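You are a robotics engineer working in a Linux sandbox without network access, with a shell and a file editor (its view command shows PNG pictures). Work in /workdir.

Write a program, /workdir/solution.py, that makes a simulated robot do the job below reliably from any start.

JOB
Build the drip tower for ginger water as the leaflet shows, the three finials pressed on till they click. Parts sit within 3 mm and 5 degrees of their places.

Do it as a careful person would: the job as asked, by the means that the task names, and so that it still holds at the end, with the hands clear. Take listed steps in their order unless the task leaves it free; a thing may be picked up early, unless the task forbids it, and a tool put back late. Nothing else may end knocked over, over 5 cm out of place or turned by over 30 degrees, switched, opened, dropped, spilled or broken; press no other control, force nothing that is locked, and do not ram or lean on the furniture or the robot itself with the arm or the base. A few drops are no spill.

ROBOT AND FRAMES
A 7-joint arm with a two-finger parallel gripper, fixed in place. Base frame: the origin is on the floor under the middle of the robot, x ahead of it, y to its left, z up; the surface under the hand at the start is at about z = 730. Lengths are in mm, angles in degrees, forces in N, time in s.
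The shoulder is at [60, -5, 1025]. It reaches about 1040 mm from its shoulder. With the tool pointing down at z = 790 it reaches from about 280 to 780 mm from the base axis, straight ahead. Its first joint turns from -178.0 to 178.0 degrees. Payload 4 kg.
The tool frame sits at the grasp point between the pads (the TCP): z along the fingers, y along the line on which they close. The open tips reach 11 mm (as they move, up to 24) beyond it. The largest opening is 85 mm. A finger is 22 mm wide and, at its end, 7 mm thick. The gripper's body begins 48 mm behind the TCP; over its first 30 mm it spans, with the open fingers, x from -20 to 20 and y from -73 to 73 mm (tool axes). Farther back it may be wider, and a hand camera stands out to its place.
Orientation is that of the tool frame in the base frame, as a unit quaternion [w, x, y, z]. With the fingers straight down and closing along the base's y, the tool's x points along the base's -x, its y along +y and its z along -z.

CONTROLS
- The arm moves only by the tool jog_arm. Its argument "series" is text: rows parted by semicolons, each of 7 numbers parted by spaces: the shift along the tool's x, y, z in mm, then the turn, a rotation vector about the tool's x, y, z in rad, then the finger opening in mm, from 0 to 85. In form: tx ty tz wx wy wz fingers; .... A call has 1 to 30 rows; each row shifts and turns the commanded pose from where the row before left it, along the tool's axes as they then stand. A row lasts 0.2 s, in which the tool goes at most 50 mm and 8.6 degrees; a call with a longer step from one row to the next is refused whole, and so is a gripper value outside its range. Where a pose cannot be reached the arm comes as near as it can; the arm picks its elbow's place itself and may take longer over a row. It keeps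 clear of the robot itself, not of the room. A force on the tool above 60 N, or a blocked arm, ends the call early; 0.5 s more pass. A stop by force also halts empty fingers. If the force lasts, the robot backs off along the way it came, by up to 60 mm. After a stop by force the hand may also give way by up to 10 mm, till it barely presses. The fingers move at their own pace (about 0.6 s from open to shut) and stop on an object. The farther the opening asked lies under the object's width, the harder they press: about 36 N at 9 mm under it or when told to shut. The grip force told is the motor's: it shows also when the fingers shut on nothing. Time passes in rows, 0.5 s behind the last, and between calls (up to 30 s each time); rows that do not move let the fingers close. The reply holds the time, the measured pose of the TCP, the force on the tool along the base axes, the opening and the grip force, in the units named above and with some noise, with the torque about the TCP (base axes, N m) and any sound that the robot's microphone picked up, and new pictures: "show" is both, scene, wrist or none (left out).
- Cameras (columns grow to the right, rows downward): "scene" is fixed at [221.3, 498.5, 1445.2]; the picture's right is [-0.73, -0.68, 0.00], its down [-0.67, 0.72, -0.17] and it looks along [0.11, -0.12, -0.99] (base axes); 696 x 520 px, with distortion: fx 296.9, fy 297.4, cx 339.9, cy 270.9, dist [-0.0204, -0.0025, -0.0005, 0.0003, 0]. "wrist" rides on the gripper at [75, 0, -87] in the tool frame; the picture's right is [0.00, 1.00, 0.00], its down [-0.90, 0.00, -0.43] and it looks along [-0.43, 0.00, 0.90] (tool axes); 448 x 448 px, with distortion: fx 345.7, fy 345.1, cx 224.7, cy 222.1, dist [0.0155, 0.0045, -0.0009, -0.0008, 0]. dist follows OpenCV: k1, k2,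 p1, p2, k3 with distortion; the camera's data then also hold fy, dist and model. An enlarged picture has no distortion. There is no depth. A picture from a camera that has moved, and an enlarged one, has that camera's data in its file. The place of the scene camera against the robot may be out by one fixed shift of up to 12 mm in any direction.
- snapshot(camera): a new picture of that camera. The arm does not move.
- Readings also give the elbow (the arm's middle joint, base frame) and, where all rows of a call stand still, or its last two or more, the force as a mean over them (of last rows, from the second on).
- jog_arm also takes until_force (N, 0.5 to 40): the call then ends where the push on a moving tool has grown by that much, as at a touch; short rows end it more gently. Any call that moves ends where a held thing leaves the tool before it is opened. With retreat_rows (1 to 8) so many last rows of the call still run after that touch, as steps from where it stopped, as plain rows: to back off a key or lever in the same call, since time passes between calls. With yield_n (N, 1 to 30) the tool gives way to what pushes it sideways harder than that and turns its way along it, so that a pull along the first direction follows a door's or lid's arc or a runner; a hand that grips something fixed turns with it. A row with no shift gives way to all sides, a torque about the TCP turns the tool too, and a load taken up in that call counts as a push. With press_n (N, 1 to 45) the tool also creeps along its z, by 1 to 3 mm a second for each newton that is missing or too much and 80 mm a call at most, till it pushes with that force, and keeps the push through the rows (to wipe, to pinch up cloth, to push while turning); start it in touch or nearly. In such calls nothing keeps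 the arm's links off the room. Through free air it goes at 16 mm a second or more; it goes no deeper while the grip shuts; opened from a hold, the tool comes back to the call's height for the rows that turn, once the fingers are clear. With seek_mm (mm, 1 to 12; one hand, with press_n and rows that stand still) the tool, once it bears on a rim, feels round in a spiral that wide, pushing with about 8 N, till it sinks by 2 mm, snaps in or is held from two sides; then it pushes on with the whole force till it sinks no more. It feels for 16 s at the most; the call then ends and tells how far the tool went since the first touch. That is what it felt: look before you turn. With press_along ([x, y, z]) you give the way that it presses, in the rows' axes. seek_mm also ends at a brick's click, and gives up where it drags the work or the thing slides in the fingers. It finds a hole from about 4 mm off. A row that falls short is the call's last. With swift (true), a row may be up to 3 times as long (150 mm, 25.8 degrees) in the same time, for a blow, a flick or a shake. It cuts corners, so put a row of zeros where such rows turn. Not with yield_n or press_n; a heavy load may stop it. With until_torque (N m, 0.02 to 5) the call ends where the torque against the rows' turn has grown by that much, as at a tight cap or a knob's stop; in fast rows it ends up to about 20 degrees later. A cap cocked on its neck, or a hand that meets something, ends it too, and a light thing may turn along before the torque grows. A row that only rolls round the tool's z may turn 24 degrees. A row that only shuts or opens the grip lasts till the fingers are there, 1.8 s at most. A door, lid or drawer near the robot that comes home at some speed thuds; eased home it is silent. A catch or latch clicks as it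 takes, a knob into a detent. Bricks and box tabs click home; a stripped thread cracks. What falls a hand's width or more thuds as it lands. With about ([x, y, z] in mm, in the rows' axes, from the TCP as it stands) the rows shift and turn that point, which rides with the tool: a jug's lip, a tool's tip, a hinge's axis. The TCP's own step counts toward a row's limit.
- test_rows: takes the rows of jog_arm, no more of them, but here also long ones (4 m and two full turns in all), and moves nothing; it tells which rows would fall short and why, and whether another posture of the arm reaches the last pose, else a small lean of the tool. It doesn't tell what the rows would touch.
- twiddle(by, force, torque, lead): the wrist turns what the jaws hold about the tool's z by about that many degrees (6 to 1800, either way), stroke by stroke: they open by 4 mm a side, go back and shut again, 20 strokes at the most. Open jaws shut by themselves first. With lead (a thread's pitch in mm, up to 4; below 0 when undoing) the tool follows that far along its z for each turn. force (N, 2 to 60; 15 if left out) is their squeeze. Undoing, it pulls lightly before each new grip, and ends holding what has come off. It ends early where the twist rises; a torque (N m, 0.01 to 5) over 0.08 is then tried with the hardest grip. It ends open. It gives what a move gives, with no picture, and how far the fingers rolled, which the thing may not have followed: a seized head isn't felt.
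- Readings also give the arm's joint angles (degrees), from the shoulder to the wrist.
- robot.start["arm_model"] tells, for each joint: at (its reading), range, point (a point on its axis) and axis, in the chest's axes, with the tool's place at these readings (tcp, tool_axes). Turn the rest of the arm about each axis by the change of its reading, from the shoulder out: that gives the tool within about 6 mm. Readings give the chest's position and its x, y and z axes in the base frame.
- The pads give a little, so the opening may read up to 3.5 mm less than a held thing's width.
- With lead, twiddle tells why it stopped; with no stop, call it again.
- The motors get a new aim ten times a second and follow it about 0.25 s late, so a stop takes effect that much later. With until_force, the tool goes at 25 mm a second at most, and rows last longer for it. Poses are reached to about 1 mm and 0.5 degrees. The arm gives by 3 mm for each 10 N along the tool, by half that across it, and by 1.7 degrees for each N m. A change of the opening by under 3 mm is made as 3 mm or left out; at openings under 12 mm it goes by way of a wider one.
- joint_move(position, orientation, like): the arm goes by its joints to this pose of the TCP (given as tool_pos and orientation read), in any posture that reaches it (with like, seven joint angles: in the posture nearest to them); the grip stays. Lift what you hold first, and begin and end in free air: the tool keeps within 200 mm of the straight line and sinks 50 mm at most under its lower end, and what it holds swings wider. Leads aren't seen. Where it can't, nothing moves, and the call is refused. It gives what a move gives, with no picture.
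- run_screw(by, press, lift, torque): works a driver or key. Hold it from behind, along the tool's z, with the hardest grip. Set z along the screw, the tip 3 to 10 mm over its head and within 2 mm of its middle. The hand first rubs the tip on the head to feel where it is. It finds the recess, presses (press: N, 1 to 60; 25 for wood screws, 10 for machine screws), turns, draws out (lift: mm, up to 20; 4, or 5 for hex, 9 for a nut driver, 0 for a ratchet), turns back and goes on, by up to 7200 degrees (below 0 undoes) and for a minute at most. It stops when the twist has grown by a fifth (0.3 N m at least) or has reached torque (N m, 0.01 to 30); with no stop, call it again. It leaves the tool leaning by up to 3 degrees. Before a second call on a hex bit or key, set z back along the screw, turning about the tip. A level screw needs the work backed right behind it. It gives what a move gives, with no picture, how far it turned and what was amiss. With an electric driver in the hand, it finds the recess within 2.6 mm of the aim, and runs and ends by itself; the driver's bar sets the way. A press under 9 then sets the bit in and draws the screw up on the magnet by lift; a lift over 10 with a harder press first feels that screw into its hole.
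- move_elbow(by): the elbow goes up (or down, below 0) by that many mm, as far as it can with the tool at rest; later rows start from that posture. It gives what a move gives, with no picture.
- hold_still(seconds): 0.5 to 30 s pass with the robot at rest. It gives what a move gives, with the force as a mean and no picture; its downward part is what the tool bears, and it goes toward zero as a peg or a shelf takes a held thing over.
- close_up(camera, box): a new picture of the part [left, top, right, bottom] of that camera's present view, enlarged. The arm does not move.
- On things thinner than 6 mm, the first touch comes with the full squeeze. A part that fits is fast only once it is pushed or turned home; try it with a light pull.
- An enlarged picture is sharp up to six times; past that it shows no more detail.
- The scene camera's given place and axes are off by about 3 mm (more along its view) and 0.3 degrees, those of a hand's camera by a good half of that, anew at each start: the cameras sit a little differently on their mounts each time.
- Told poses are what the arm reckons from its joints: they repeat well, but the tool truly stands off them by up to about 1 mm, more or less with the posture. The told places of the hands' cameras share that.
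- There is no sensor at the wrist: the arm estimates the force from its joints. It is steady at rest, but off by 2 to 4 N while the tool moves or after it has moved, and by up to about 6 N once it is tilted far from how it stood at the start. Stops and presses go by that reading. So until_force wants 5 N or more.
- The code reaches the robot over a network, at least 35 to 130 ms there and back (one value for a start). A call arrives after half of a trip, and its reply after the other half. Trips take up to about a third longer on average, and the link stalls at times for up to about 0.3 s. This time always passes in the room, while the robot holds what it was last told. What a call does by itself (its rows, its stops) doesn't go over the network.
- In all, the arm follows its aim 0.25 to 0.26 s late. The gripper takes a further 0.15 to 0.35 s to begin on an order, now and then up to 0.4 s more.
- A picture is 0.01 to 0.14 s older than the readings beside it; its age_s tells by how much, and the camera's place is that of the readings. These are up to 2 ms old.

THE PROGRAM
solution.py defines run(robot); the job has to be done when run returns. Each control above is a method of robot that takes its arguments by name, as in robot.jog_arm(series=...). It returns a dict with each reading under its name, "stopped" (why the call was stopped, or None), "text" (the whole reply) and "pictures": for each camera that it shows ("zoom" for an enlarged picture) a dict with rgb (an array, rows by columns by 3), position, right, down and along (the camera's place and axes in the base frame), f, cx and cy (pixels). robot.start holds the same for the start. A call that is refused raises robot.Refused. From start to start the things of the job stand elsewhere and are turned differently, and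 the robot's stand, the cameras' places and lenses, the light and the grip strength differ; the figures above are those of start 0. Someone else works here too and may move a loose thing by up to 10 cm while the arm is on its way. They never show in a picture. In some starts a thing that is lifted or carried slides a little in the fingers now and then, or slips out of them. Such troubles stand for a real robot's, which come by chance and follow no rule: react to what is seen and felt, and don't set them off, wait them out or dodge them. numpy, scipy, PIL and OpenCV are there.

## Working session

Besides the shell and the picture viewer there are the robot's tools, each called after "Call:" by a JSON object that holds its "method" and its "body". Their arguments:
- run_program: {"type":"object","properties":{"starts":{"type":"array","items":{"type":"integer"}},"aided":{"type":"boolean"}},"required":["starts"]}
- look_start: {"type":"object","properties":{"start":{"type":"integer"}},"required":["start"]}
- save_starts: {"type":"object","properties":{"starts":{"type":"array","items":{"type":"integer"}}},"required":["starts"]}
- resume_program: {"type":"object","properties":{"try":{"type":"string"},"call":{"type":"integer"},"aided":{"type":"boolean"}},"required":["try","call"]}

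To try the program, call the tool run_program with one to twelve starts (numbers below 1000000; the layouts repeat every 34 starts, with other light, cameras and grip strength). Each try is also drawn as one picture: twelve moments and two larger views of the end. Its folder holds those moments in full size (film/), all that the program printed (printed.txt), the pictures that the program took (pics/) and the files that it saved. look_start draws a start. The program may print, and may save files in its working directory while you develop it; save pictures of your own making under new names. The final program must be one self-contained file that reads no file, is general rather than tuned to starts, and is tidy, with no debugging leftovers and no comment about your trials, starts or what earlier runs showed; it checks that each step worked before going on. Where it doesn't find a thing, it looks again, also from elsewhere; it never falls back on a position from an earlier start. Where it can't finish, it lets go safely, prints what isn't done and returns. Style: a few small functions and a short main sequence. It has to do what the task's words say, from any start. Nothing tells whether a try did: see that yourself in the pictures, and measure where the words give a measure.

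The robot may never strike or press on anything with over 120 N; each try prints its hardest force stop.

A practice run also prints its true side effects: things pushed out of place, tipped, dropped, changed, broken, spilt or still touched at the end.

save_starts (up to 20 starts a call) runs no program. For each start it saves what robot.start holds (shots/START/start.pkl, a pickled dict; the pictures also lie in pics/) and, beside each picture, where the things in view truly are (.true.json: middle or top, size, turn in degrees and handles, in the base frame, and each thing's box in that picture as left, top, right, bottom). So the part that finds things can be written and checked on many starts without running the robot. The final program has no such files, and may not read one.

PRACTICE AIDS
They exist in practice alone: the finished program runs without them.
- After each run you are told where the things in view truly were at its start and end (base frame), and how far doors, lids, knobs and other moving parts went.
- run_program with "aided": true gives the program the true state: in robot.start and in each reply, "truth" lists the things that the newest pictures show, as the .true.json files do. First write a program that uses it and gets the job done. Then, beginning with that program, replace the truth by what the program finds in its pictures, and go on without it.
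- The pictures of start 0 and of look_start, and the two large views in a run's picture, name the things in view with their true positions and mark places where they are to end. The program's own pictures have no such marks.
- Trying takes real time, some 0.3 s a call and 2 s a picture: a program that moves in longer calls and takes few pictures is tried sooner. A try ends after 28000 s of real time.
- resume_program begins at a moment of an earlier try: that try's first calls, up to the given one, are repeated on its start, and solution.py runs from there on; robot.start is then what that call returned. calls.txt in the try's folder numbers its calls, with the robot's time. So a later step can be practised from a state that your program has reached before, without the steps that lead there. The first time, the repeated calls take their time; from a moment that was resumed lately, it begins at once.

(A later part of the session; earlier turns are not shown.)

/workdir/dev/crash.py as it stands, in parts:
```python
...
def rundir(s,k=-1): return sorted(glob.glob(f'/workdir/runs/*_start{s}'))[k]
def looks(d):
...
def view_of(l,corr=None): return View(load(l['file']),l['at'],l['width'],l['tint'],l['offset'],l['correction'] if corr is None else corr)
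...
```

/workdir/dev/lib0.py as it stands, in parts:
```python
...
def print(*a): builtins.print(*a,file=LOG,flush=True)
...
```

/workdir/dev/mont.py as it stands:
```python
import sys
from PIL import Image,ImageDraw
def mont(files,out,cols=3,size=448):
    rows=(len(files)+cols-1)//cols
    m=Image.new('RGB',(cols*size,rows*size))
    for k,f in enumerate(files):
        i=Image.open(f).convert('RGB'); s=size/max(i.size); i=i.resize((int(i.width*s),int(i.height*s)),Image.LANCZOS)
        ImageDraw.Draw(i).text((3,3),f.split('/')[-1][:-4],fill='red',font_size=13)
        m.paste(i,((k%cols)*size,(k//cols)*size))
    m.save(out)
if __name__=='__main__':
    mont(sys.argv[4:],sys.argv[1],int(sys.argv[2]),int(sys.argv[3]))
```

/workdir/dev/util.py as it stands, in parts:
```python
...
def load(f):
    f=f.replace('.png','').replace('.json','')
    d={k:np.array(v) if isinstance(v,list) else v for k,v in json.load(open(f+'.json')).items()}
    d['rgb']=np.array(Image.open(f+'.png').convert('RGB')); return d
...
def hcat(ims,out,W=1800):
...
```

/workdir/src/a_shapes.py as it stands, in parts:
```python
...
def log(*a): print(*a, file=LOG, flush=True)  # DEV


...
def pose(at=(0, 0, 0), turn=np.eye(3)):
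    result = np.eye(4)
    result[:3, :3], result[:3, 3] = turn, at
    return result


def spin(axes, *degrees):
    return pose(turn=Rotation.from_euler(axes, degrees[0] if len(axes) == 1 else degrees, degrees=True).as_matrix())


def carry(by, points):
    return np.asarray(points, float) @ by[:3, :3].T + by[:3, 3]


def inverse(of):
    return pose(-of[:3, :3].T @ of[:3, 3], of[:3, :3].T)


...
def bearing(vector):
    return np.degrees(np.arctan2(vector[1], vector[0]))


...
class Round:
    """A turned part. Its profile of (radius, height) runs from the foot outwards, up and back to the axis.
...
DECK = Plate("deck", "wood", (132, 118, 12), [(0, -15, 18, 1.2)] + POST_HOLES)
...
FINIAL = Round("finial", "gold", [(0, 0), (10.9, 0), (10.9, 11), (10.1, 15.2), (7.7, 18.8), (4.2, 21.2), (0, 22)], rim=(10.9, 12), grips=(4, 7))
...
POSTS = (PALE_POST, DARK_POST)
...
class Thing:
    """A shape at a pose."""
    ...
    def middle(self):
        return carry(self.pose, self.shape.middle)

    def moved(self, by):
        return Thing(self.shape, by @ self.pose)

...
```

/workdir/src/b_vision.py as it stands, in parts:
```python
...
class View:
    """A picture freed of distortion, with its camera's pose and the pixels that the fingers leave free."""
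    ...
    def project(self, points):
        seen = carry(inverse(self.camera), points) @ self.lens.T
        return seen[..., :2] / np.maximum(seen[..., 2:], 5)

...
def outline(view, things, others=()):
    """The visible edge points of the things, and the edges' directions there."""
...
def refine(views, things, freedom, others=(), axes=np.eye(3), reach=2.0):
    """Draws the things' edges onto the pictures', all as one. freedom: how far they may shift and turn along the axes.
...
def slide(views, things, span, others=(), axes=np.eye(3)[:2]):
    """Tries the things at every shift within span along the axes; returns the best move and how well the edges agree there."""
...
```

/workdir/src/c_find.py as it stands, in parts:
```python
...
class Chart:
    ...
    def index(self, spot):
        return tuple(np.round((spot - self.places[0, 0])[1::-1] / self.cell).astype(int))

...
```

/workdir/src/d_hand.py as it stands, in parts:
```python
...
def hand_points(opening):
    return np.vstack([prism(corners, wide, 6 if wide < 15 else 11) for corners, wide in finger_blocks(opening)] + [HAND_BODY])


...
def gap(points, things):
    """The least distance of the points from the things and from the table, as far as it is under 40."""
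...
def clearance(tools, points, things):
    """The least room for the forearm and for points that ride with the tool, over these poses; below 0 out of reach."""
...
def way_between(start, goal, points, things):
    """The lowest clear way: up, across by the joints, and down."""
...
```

View /workdir/v/a.png

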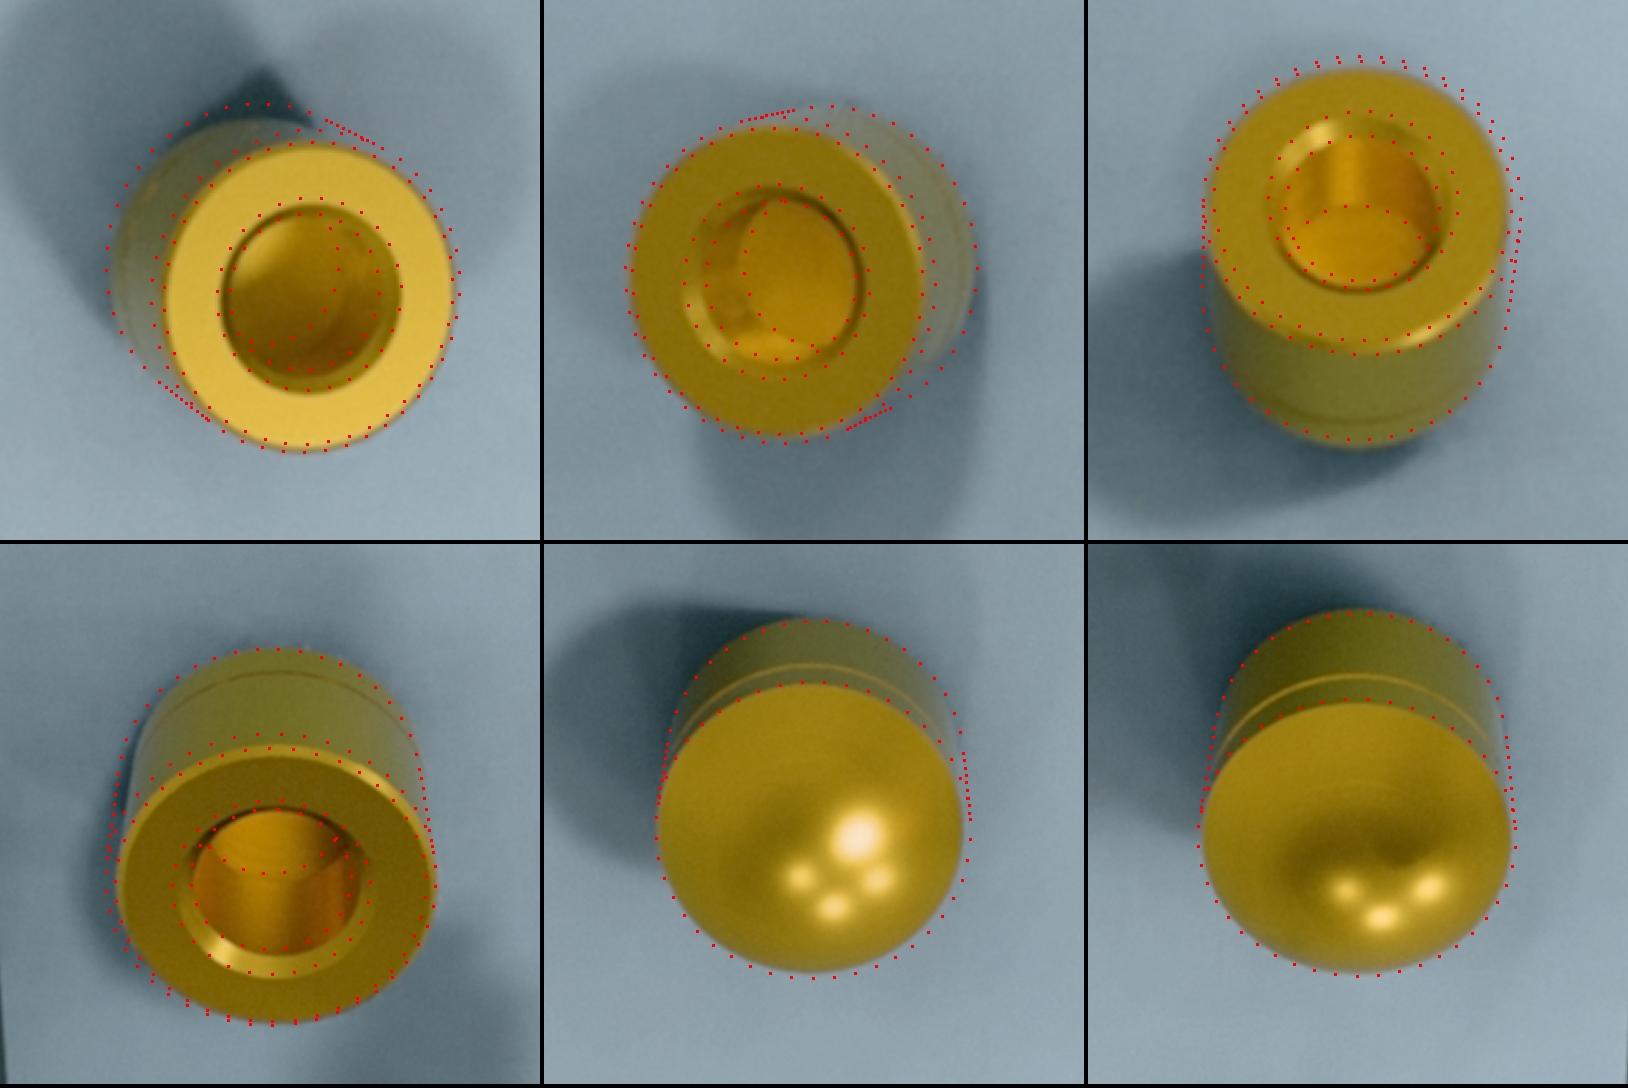

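```bash
cd /workdir/dev; cat > t26.py <<'E'
from crash import *
from PIL import ImageDraw
d=rundir(4); L=looks(d); s=[x for x in L if x['tag']=='sight'][-1]; m=inverse(s['at'])@s['told']
tower=L[-1]['tower']
calls={int(x.split()[0]):float(x.split()[1]) for x in open(d+'/calls.txt') if x[0].isdigit()}
fs=sorted([f for f in glob.glob(d+'/pics/*.png') if 'scene' not in f],key=lambda f:int(f.split('/')[-1].split('_')[0]))
ims=[]
for f in fs[-75:]:
    n=int(f.split('/')[-1].split('_')[0]); p=load(f)
    told=pose(p['position']-s['offset'],Rotation.from_matrix(np.c_[p['right'],p['down'],p['along']]).as_matrix())
    v=View(p,told@inverse(m),85,s['tint'],s['offset'],s['correction'])
    deck=[t for t in tower if t.shape is DECK][-1]
    pts=outline(v,[deck,tower[0]])[0]
    if len(pts)>60:
        mv,sc=slide([v],[deck,tower[0]],3)
        print(n,calls.get(n),f.split('_')[-1],(told@inverse(m))[:3,3],len(pts),'%.2f'%sc)
E
python3 t26.py; sed -n '2290,2420p' ../runs/028_start4/calls.txt | awk '{printf "%s:%s:%s ",$1,$2,substr($4,1,2)}'
```

```text
2267 3394.9 wrist.png [ 370.6  251.3 1070. ] 551 0.42
2270 3408.1 wrist.png [ 443.5  110.6 1069.7] 961 0.29
2273 3411.0 wrist.png [ 457.2  -49.2 1069.6] 783 0.32
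2276 3418.6 wrist.png [ 406.1 -200.2 1069.7] 130 0.74
2292 3450.1 wrist.png [ 717.6  -51.7 1069.2] 347 0.72
2295 3453.5 wrist.png [ 703.1  147.8 1070.1] 598 0.35
2298 3457.1 wrist.png [ 628.5  334.8 1069.1] 159 0.77
2364 3604.3 wrist.png [ 305.8  314.9 1069.9] 241 0.40
2367 3608.9 wrist.png [ 409.8  194.  1069.4] 641 0.48
2370 3617.8 wrist.png [ 457.7   41.8 1069.4] 964 0.46
2373 3626.4 wrist.png [ 442.2 -117.  1069.5] 452 0.49
2391 3648.5 wrist.png [ 698.6 -165.3 1068.9] 73 0.82
2394 3653.8 wrist.png [ 718.3   34.5 1069.7] 601 0.51
2397 3657.2 wrist.png [ 678.2  230.7 1069.6] 423 0.33
2400 3660.6 wrist.png [ 579.5  406.1 1069.6] 62 0.89
2419 3685.4 zoom.png [ 358.1  -15.3 1059.2] 110 0.10
2457 None wrist.png [ 347.6  277.9 1069.5] 415 0.10
2460 None wrist.png [ 433.2  143.  1069.5] 784 0.02
2463 None wrist.png [ 459.7  -14.  1069.5] 666 0.11
2466 None wrist.png [ 422.4 -169.1 1069.2] 246 0.23
2481 None wrist.png [ 719.3    5.8 1069.4] 504 0.23
2484 None wrist.png [ 687.5  203.5 1069.9] 523 0.21
2487 None wrist.png [ 596.8  383.1 1069.3] 101 0.47
2290:3447.0:sn 2291:3449.0:jo 2292:3450.1:jo 2293:3450.1:sn 2294:3452.3:jo 2295:3453.5:jo 2296:3453.6:sn 2297:3455.7:jo 2298:3457.1:jo 2299:3457.1:sn 2300:3459.1:jo 2301:3461.2:jo 2302:3461.2:sn 2303:3464.0:jo 2304:3465.4:jo 2305:3465.5:sn 2306:3467.9:jo 2307:3468.9:jo 2308:3468.9:sn 2309:3471.3:jo 2310:3472.3:jo 2311:3472.3:sn 2312:3474.7:jo 2313:3475.7:jo 2314:3475.8:sn 2315:3478.2:jo 2316:3479.1:jo 2317:3479.2:sn 2318:3481.7:jo 2319:3482.7:jo 2320:3482.8:sn 2321:3485.1:jo 2322:3486.1:jo 2323:3486.2:sn 2324:3488.5:jo 2325:3489.5:jo 2326:3489.6:sn 2327:3491.9:jo 2328:3492.9:jo 2329:3493.0:sn 2330:3499.3:jo 2331:3500.5:jo 2332:3500.6:cl 2333:3506.0:jo 2334:3508.9:jo 2335:3509.0:cl 2336:3520.6:jo 2337:3525.5:jo 2338:3526.7:jo 2339:3526.8:cl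 2340:3532.2:jo 2341:3533.6:jo 2342:3533.7:cl 2343:3545.0:jo 2344:3549.2:jo 2345:3550.8:jo 2346:3552.0:jo 2347:3552.1:cl 2348:3557.5:jo 2349:3559.1:jo 2350:3559.2:cl 2351:3568.6:jo 2352:3570.8:jo 2353:3570.9:cl 2354:3576.3:jo 2355:3578.5:jo 2356:3578.6:cl 2357:3581.6:jo 2358:3582.9:jo 2359:3583.0:cl 2360:3595.4:jo 2361:3596.7:jo 2362:3596.7:cl 2363:3602.1:jo 2364:3604.3:jo 2365:3604.4:cl 2366:3607.4:jo 2367:3608.9:jo 2368:3609.2:cl 2369:3617.0:jo 2370:3617.8:jo 2371:3623.7:jo 2372:3626.3:jo 2373:3626.4:sn 2374:3628.4:jo 2375:3630.6:jo 2376:3630.7:sn 2377:3632.8:jo 2378:3634.6:jo 2379:3634.6:sn 2380:3636.8:jo 2381:3638.1:jo 2382:3638.1:sn 2383:3640.3:jo 2384:3641.1:jo 2385:3641.2:sn 2386:3643.3:jo 2387:3644.6:jo 2388:3644.6:sn 2389:3646.6:jo 2390:3648.4:jo 2391:3648.5:sn 2392:3652.1:jo 2393:3653.7:jo 2394:3653.8:sn 2395:3656.1:jo 2396:3657.1:jo 2397:3657.2:sn 2398:3659.6:jo 2399:3660.5:jo 2400:3660.6:sn 2401:3663.0:jo 2402:3663.9:jo 2403:3664.0:sn 2404:3666.4:jo 2405:3667.3:jo 2406:3667.4:sn 2407:3669.8:jo 2408:3670.8:jo 2409:3670.8:sn 2410:3673.2:jo 2411:3674.2:jo 2412:3674.3:sn 2413:3676.7:jo 2414:3677.6:jo 2415:3677.7:sn 2416:3680.1:jo 2417:3681.0:jo 2418:3681.1:sn 2419:3685.4:jo 2420:3688.1:jo 
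```

```bash
cd /workdir/dev; cat > t27.py <<'E'
from crash import *
d=rundir(4); L=looks(d); s=[x for x in L if x['tag']=='sight'][-1]; m=inverse(s['at'])@s['told']
G=[l for l in L if 3500<l['time']<3560]
T=[l['told']@inverse(m) for l in G]; things=G[2]['tower']+G[2]['loose']; pts=hand_points(85)
for a,b in zip(T,T[1:]):
    up,ac,dn=way_between(a,b,pts,things)
    print(a[:3,3],b[:3,3],len(up),len(ac),len(dn),'h',up[-1][2,3],dn[0][2,3],'clear',clearance(up,pts,things),clearance(ac,pts,things),clearance(dn,pts,things))
    print('   ',[round(gap(carry(t,pts),G[2]['tower'])) for t in up+ac+dn])
print([(t.shape.name,t.middle.round()) for t in G[2]['tower']])
E
python3 t27.py; python3 mont.py ../v/a.png 3 500 ../runs/028_start4/pics/241[0-9]_zoom.png ../runs/028_start4/film/1[01]_*.png; ls ../runs/028_start4/pics/ | grep '^24[0-3]' | grep png
```

```text
[  89.3  225.3 1018. ] [  88.7  224.3 1017.5] 1 25 1 h 1018.0292901828752 1017.491764248922 clear 40 40 40
    [40, 40, 40, 40, 40, 40, 40, 40, 40, 40, 40, 40, 40, 40, 40, 40, 40, 40, 40, 40, 40, 40, 40, 40, 40, 40, 40]
[  88.7  224.3 1017.5] [376.5 -16.2 991.4] 3 25 4 h 1057.491764248922 1051.4090918894658 clear 40 40 37.62113063476731
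    [40, 40, 40, 40, 40, 40, 40, 40, 40, 40, 40, 40, 40, 40, 40, 40, 40, 40, 40, 40, 40, 40, 40, 40, 40, 40, 40, 40, 40, 40, 40, 38]
[376.5 -16.2 991.4] [ 358.1  -15.3 1059.2] 1 25 1 h 991.4090918894658 1059.1813401523264 clear 37.62113063476731 37.62113063476733 40
    [38, 38, 40, 40, 40, 40, 40, 40, 40, 40, 40, 40, 40, 40, 40, 40, 40, 40, 40, 40, 40, 40, 40, 40, 40, 40, 40]
[ 358.1  -15.3 1059.2] [346.1 321.5 991.7] 1 25 4 h 1059.1813401523264 1051.7247294071312 clear 40 40 40
    [40, 40, 40, 40, 40, 40, 40, 40, 40, 40, 40, 40, 40, 40, 40, 40, 40, 40, 40, 40, 40, 40, 40, 40, 40, 40, 40, 40, 40, 40]
[346.1 321.5 991.7] [345.1 321.1 991.7] 1 25 1 h 991.7247294071313 991.7427670037824 clear 40 40 40
    [40, 40, 40, 40, 40, 40, 40, 40, 40, 40, 40, 40, 40, 40, 40, 40, 40, 40, 40, 40, 40, 40, 40, 40, 40, 40, 40]
[('base', array([457.,  93., 741.])), ('carafe', array([445.,  84., 779.])), ('pale post', array([494., 119., 799.])), ('pale post', array([390., 109., 799.])), ('pale post', array([451.,  24., 799.])), ('deck', array([457.,  93., 843.])), ('funnel', array([445.,  84., 849.])), ('filter disc', array([445.,  84., 861.])), ('ginger basket', array([445.,  84., 888.])), ('cumin basket', array([445.,  84., 912.])), ('lemon peel basket', array([445.,  84., 932.])), ('dark post', array([494., 119., 921.])), ('dark post', array([390., 109., 921.])), ('dark post', array([451.,  24., 921.])), ('deck', array([457.,  93., 977.])), ('finial', array([494., 119., 994.])), ('finial', array([390., 109., 994.]))]
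2400_wrist.png
2403_wrist.png
2406_wrist.png
2409_zoom.png
2412_zoom.png
2416_zoom.png
2419_zoom.png
241_zoom.png
2424_zoom.png
2427_zoom.png
2430_zoom.png
2433_zoom.png
2436_zoom.png
2439_zoom.png
243_zoom.png
```

View /workdir/v/a.png

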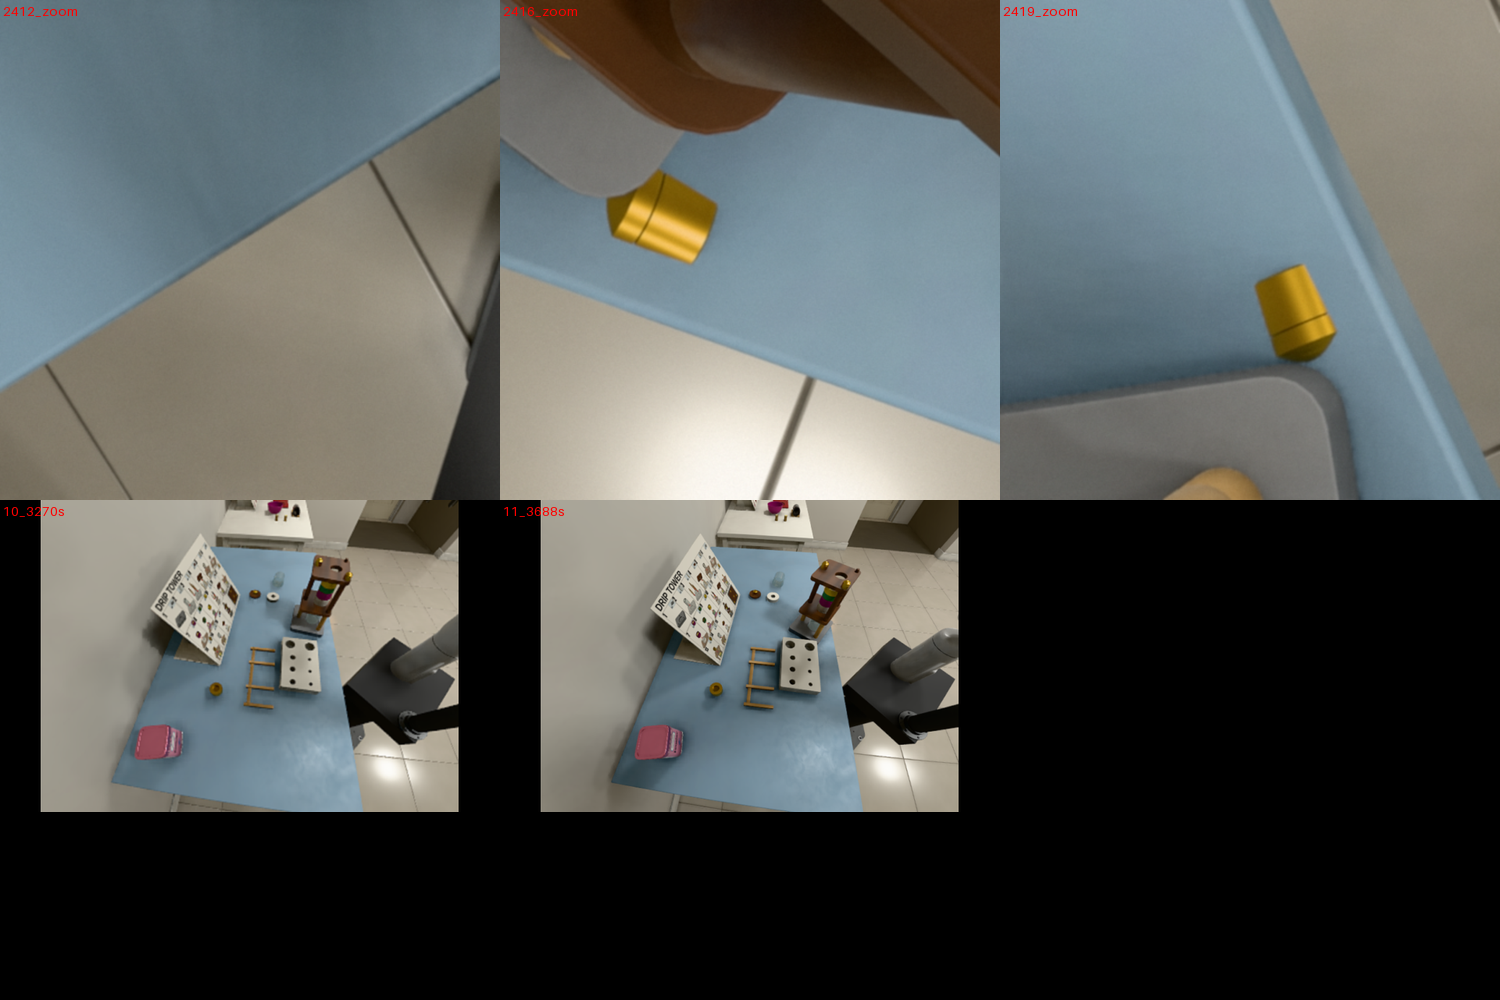

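```bash
cd /workdir/dev; cat > t28.py <<'E'
from crash import *
from PIL import ImageDraw
d=rundir(4); L=looks(d); s=[x for x in L if x['tag']=='sight'][-1]; m=inverse(s['at'])@s['told']
tower=L[-1]['tower']
def V(n):
    p=load(glob.glob(d+f'/pics/{n}_*.png')[0]); told=pose(p['position']-s['offset'],Rotation.from_matrix(np.c_[p['right'],p['down'],p['along']]).as_matrix())
    return View(p,told@inverse(m),85,s['tint'],s['offset'],s['correction'])
vs=[V(n) for n in (2457,2460,2463,2481,2484)]
P=[t for t in tower if isinstance(t.shape,Plate)]
best=[]
for yaw in range(-30,31,4):
    r=pose(tower[0].middle)@spin('z',yaw)@pose(-tower[0].middle)
    mv,sc=slide(vs,[t.moved(r) for t in P],45); best.append((sc,yaw,mv@r))
sc,yaw,mv=max(best,key=lambda e:e[0]); mv=refine(vs,[t.moved(mv) for t in P],[3,3,.01,.01,.01,3])[0]@mv
print(sc,yaw,carry(mv,tower[0].middle)-tower[0].middle,bearing(mv[:,0]))
ims=[]
for n in (2416,2419,2373,2463):
    v=V(n); S=400; k=S/v.rgb.shape[1]
    im=Image.fromarray((255*(v.rgb/255)**0.7).clip(0,255).astype('u1')).resize((S,S),Image.LANCZOS); D=ImageDraw.Draw(im)
    for T,c in ((tower,'red'),([t.moved(mv) for t in tower],'lime')):
        for x,y in v.project(outline(v,T)[0])*k: D.rectangle([x,y,x+1,y+1],fill=c)
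    D.text((3,3),str(n),fill='yellow'); ims.append(im)
hcat(ims,'../v/a.png',1640)
E
python3 t28.py
```

```text
0.440989099824634 -18 [-24.7  10.5   0. ] -18.176265327197527
```

View /workdir/v/a.png

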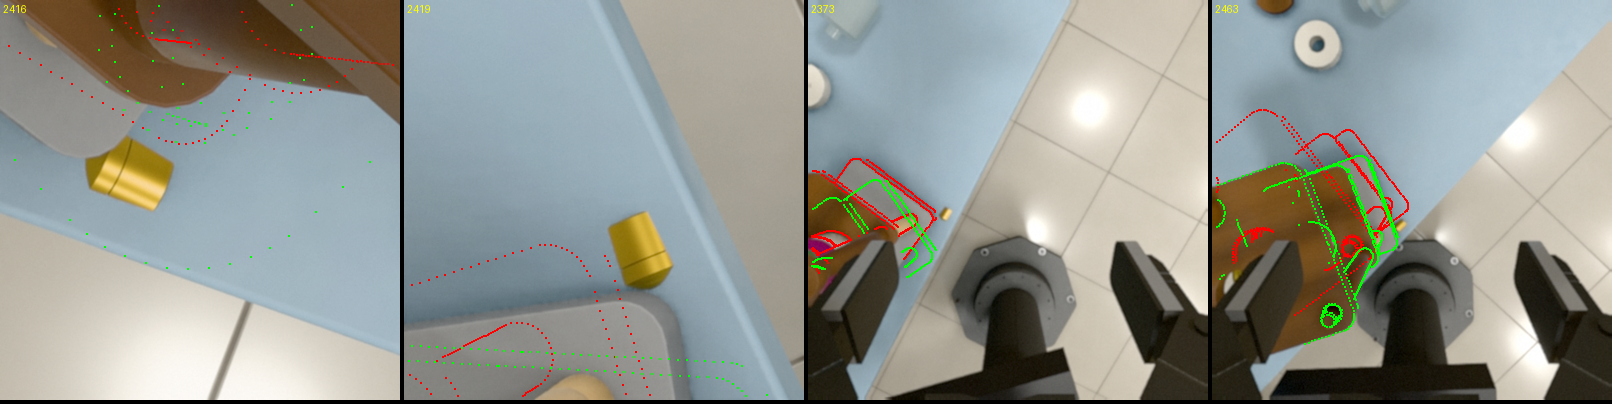

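```bash
cd /workdir/dev; cat > t28.py <<'E'
from crash import *
from PIL import ImageDraw
d=rundir(4); L=looks(d); s=[x for x in L if x['tag']=='sight'][-1]; m=inverse(s['at'])@s['told']
tower=L[-1]['tower']
def V(n):
    p=load(glob.glob(d+f'/pics/{n}_*.png')[0]); told=pose(p['position']-s['offset'],Rotation.from_matrix(np.c_[p['right'],p['down'],p['along']]).as_matrix())
    return View(p,told@inverse(m),85,s['tint'],s['offset'],s['correction'])
ims=[]
for ns in ((2416,2419),(2457,2460,2463,2481,2484)):
  vs=[V(n) for n in ns]
  P=[t for t in tower if isinstance(t.shape,Plate) or t.shape in POSTS]
  best=[]
  for yaw in range(-32,33,4):
   for dx in (-20,0,20):
    for dy in (-20,0,20):
     r=pose(tower[0].middle+[dx,dy,0])@spin('z',yaw)@pose(-tower[0].middle)
     mv,sc=slide(vs,[t.moved(r) for t in P],12); best.append((sc,yaw,mv@r))
  sc,yaw,mv=max(best,key=lambda e:e[0]); mv=refine(vs,[t.moved(mv) for t in P],[3,3,.01,.01,.01,3])[0]@mv
  print(sc,yaw,carry(mv,tower[0].middle)-tower[0].middle,bearing(mv[:,0]))
  for v in vs[:2]:
    S=400; k=S/v.rgb.shape[1]
    im=Image.fromarray((255*(v.rgb/255)**0.7).clip(0,255).astype('u1')).resize((S,S),Image.LANCZOS); D=ImageDraw.Draw(im)
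    for x,y in v.project(outline(v,[t.moved(mv) for t in tower])[0])*k: D.rectangle([x,y,x+1,y+1],fill='lime')
    ims.append(im)
hcat(ims,'../v/a.png',1640)
E
timeout 550 python3 t28.py
```

```text
0.6532651151404792 -16 [-2.9  3.9 -0. ] -14.413198314994037
0.5103915291476453 -16 [-24.2  10.5   0. ] -17.744720347257452
```

View /workdir/v/a.png

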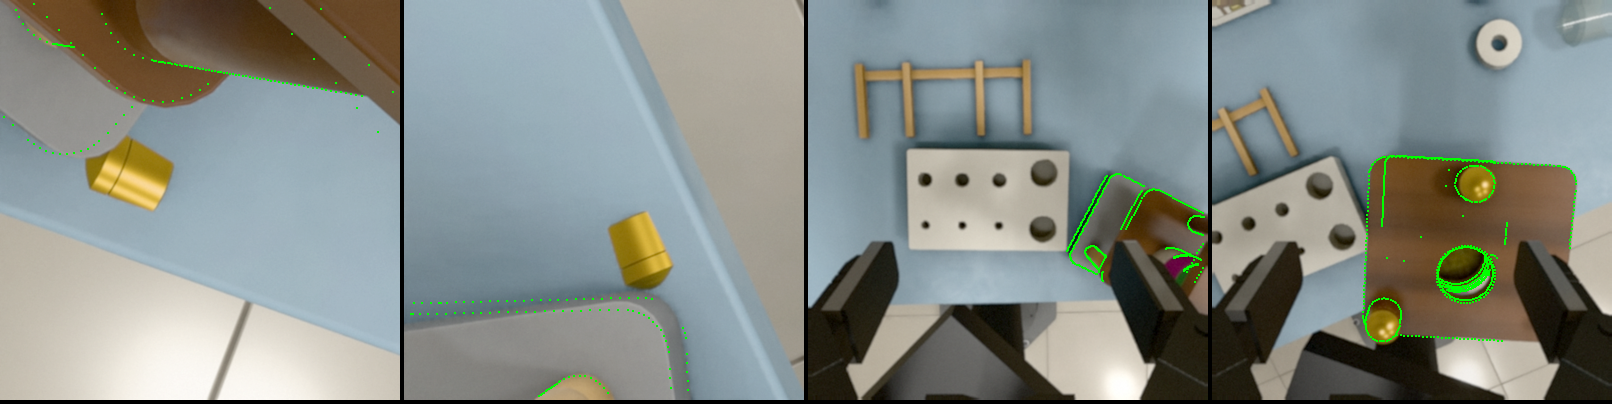

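```bash
cd /workdir; cp -r src src_bak3; cd dev; cat > t29.py <<'E'
from crash import *
data=[]
for s in (4,6,11,12,7):
    L=looks(rundir(s))
    G=[l for l in L if l['tag']=='sight' and l['extra'].shape is FINIAL and l['time']<850][:6]
    for i in range(0,len(G)-2,3): data.append(([view_of(l) for l in G[i:i+3]],G[i+2]['extra'].pose))
L=looks(rundir(4)); UD=[view_of(l) for l in L if l['tag']=='identify' and abs(l['time']-833)<2]
def ev(prof):
    F=Round("finial","gold",prof,(10.9,12)); out=[]
    for V,P in data:
        u=Thing(F,P)
        for r in (2,1): m,s=refine(V,[u],[3,3,.01,.01,.01,.1],reach=r); u=u.moved(m)
        out.append(s)
    t=Thing(F,pose([719.5,-107.7,752])@spin('x',180))
    for r in (2,1): m,s=refine(UD,[t],[3,3,.01,.01,.01,.1],reach=r); t=t.moved(m)
    return np.mean(out),s
for R in (10.7,10.9):
  for r2 in (10.3,10.6):
    for h in (14.5,15,15.5):
      for c in (0.8,):
        print(R,r2,h,c,'%.3f %.3f'%ev([(0,12),(5.3,12),(5.3,1.1),(6.4,0),(R-c,0),(R,c),(R,11),(r2,h),(4,21),(0,22)]),flush=True)
E
python3 t29.py
```

```text
10.7 10.3 14.5 0.8 0.534 0.544
10.7 10.3 15 0.8 0.565 0.549
10.7 10.3 15.5 0.8 0.675 0.559
10.7 10.6 14.5 0.8 0.577 0.549
10.7 10.6 15 0.8 0.690 0.545
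10.7 10.6 15.5 0.8 0.734 0.543
10.9 10.3 14.5 0.8 0.528 0.518
10.9 10.3 15 0.8 0.552 0.526
10.9 10.3 15.5 0.8 0.647 0.528
10.9 10.6 14.5 0.8 0.574 0.528
10.9 10.6 15 0.8 0.687 0.530
10.9 10.6 15.5 0.8 0.719 0.529
```

```bash
cd /workdir/dev; python3 - <<'E'
import re,glob,collections
H=collections.defaultdict(list)
for f in sorted(glob.glob('../runs/02[678]_*/log.txt')):
    seen=set()
    for l in open(f):
        if l.startswith('  identify'):
            fits=re.findall(r'([a-z ]+) (\d\.\d\d) \[(.*?)\] t(\d+)\|',l.split(']',1)[1])
            n,s,p,t=max(fits,key=lambda x:float(x[1])); p=tuple(round(float(x)/25) for x in p.split()[:2])
            if p not in seen and float(s)>0.22: H[n.strip()].append((float(s),f.split('/')[2].replace('_start',':'),int(t)))
            seen.add(p)
for n,v in H.items(): print(n,' '.join('%.2f(%s%s)'%(s,r[1:],'L' if t>15 else '') if s<0.5 else '%.2f'%s for s,r,t in sorted(v)))
E
```

```text
dark post 0.57 0.58 0.60 0.63 0.72 0.73
tank 0.23(27:4L) 0.24(27:4L) 0.24(28:4L) 0.25(27:4L) 0.26(27:3L) 0.26(28:12L) 0.27(26:26) 0.27(27:4L) 0.27(28:4L) 0.28(28:4L) 0.29(28:4L) 0.30(27:4L) 0.31(28:4L) 0.32(27:4L) 0.37(27:4L) 0.40(26:8L) 0.40(27:4L) 0.42(27:4L) 0.46(28:4L) 0.49(27:8L) 0.52 0.53 0.56 0.58 0.58 0.59 0.61 0.62 0.68 0.73
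finial 0.42(28:4) 0.44(28:4L) 0.45(28:4) 0.48(28:7) 0.60 0.62 0.62 0.63 0.66 0.70
valve 0.52 0.59 0.59
cumin basket 0.67 0.73 0.74 0.75 0.75 0.77 0.78
ring 0.39(26:8) 0.40(27:8) 0.44(28:7)
funnel 0.64 0.68
lid 0.58 0.59 0.62 0.67
pale post 0.60 0.61
```

```bash
cd /workdir/dev; python3 - <<'E'
s=open('t29.py').read(); s=s[:s.index('for R in')]
s+='''
for R,r2,h,c in ((10.7,10.7,15.5,.8),(10.7,10.7,16,.8),(10.6,10.6,16,.8),(10.8,10.6,16,.8),(10.8,10.8,15.5,.8),(10.7,10.5,16.5,.8),(10.7,10.7,16,1.2),(10.5,10.5,16,.8)):
        print(R,r2,h,c,'%.3f %.3f'%ev([(0,12),(5.3,12),(5.3,1.1),(6.4,0),(R-c,0),(R,c),(r2,h),(4,21),(0,22)]),flush=True)
print('%.3f %.3f'%ev([(0,12),(5.3,12),(5.3,1.1),(6.4,0),(10.7,0),(10.7,15.7),(4,21),(0,22)]))
print('%.3f %.3f'%ev([(0,12),(5.8,12),(5.8,0),(10.7,0),(10.7,15.7),(4,21),(0,22)]))
print('%.3f %.3f'%ev([(0,0),(10.9,0),(10.9,11),(10.1,15.2),(7.7,18.8),(4.2,21.2),(0,22)]))
'''
open('t29.py','w').write(s)
E
python3 t29.py
```

```text
10.7 10.7 15.5 0.8 0.716 0.532
10.7 10.7 16 0.8 0.727 0.529
10.6 10.6 16 0.8 0.765 0.542
10.8 10.6 16 0.8 0.750 0.530
10.8 10.8 15.5 0.8 0.674 0.519
10.7 10.5 16.5 0.8 0.772 0.544
10.7 10.7 16 1.2 0.722 0.471
10.5 10.5 16 0.8 0.774 0.551
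0.729 0.505
0.729 0.482
0.636 0.434
```

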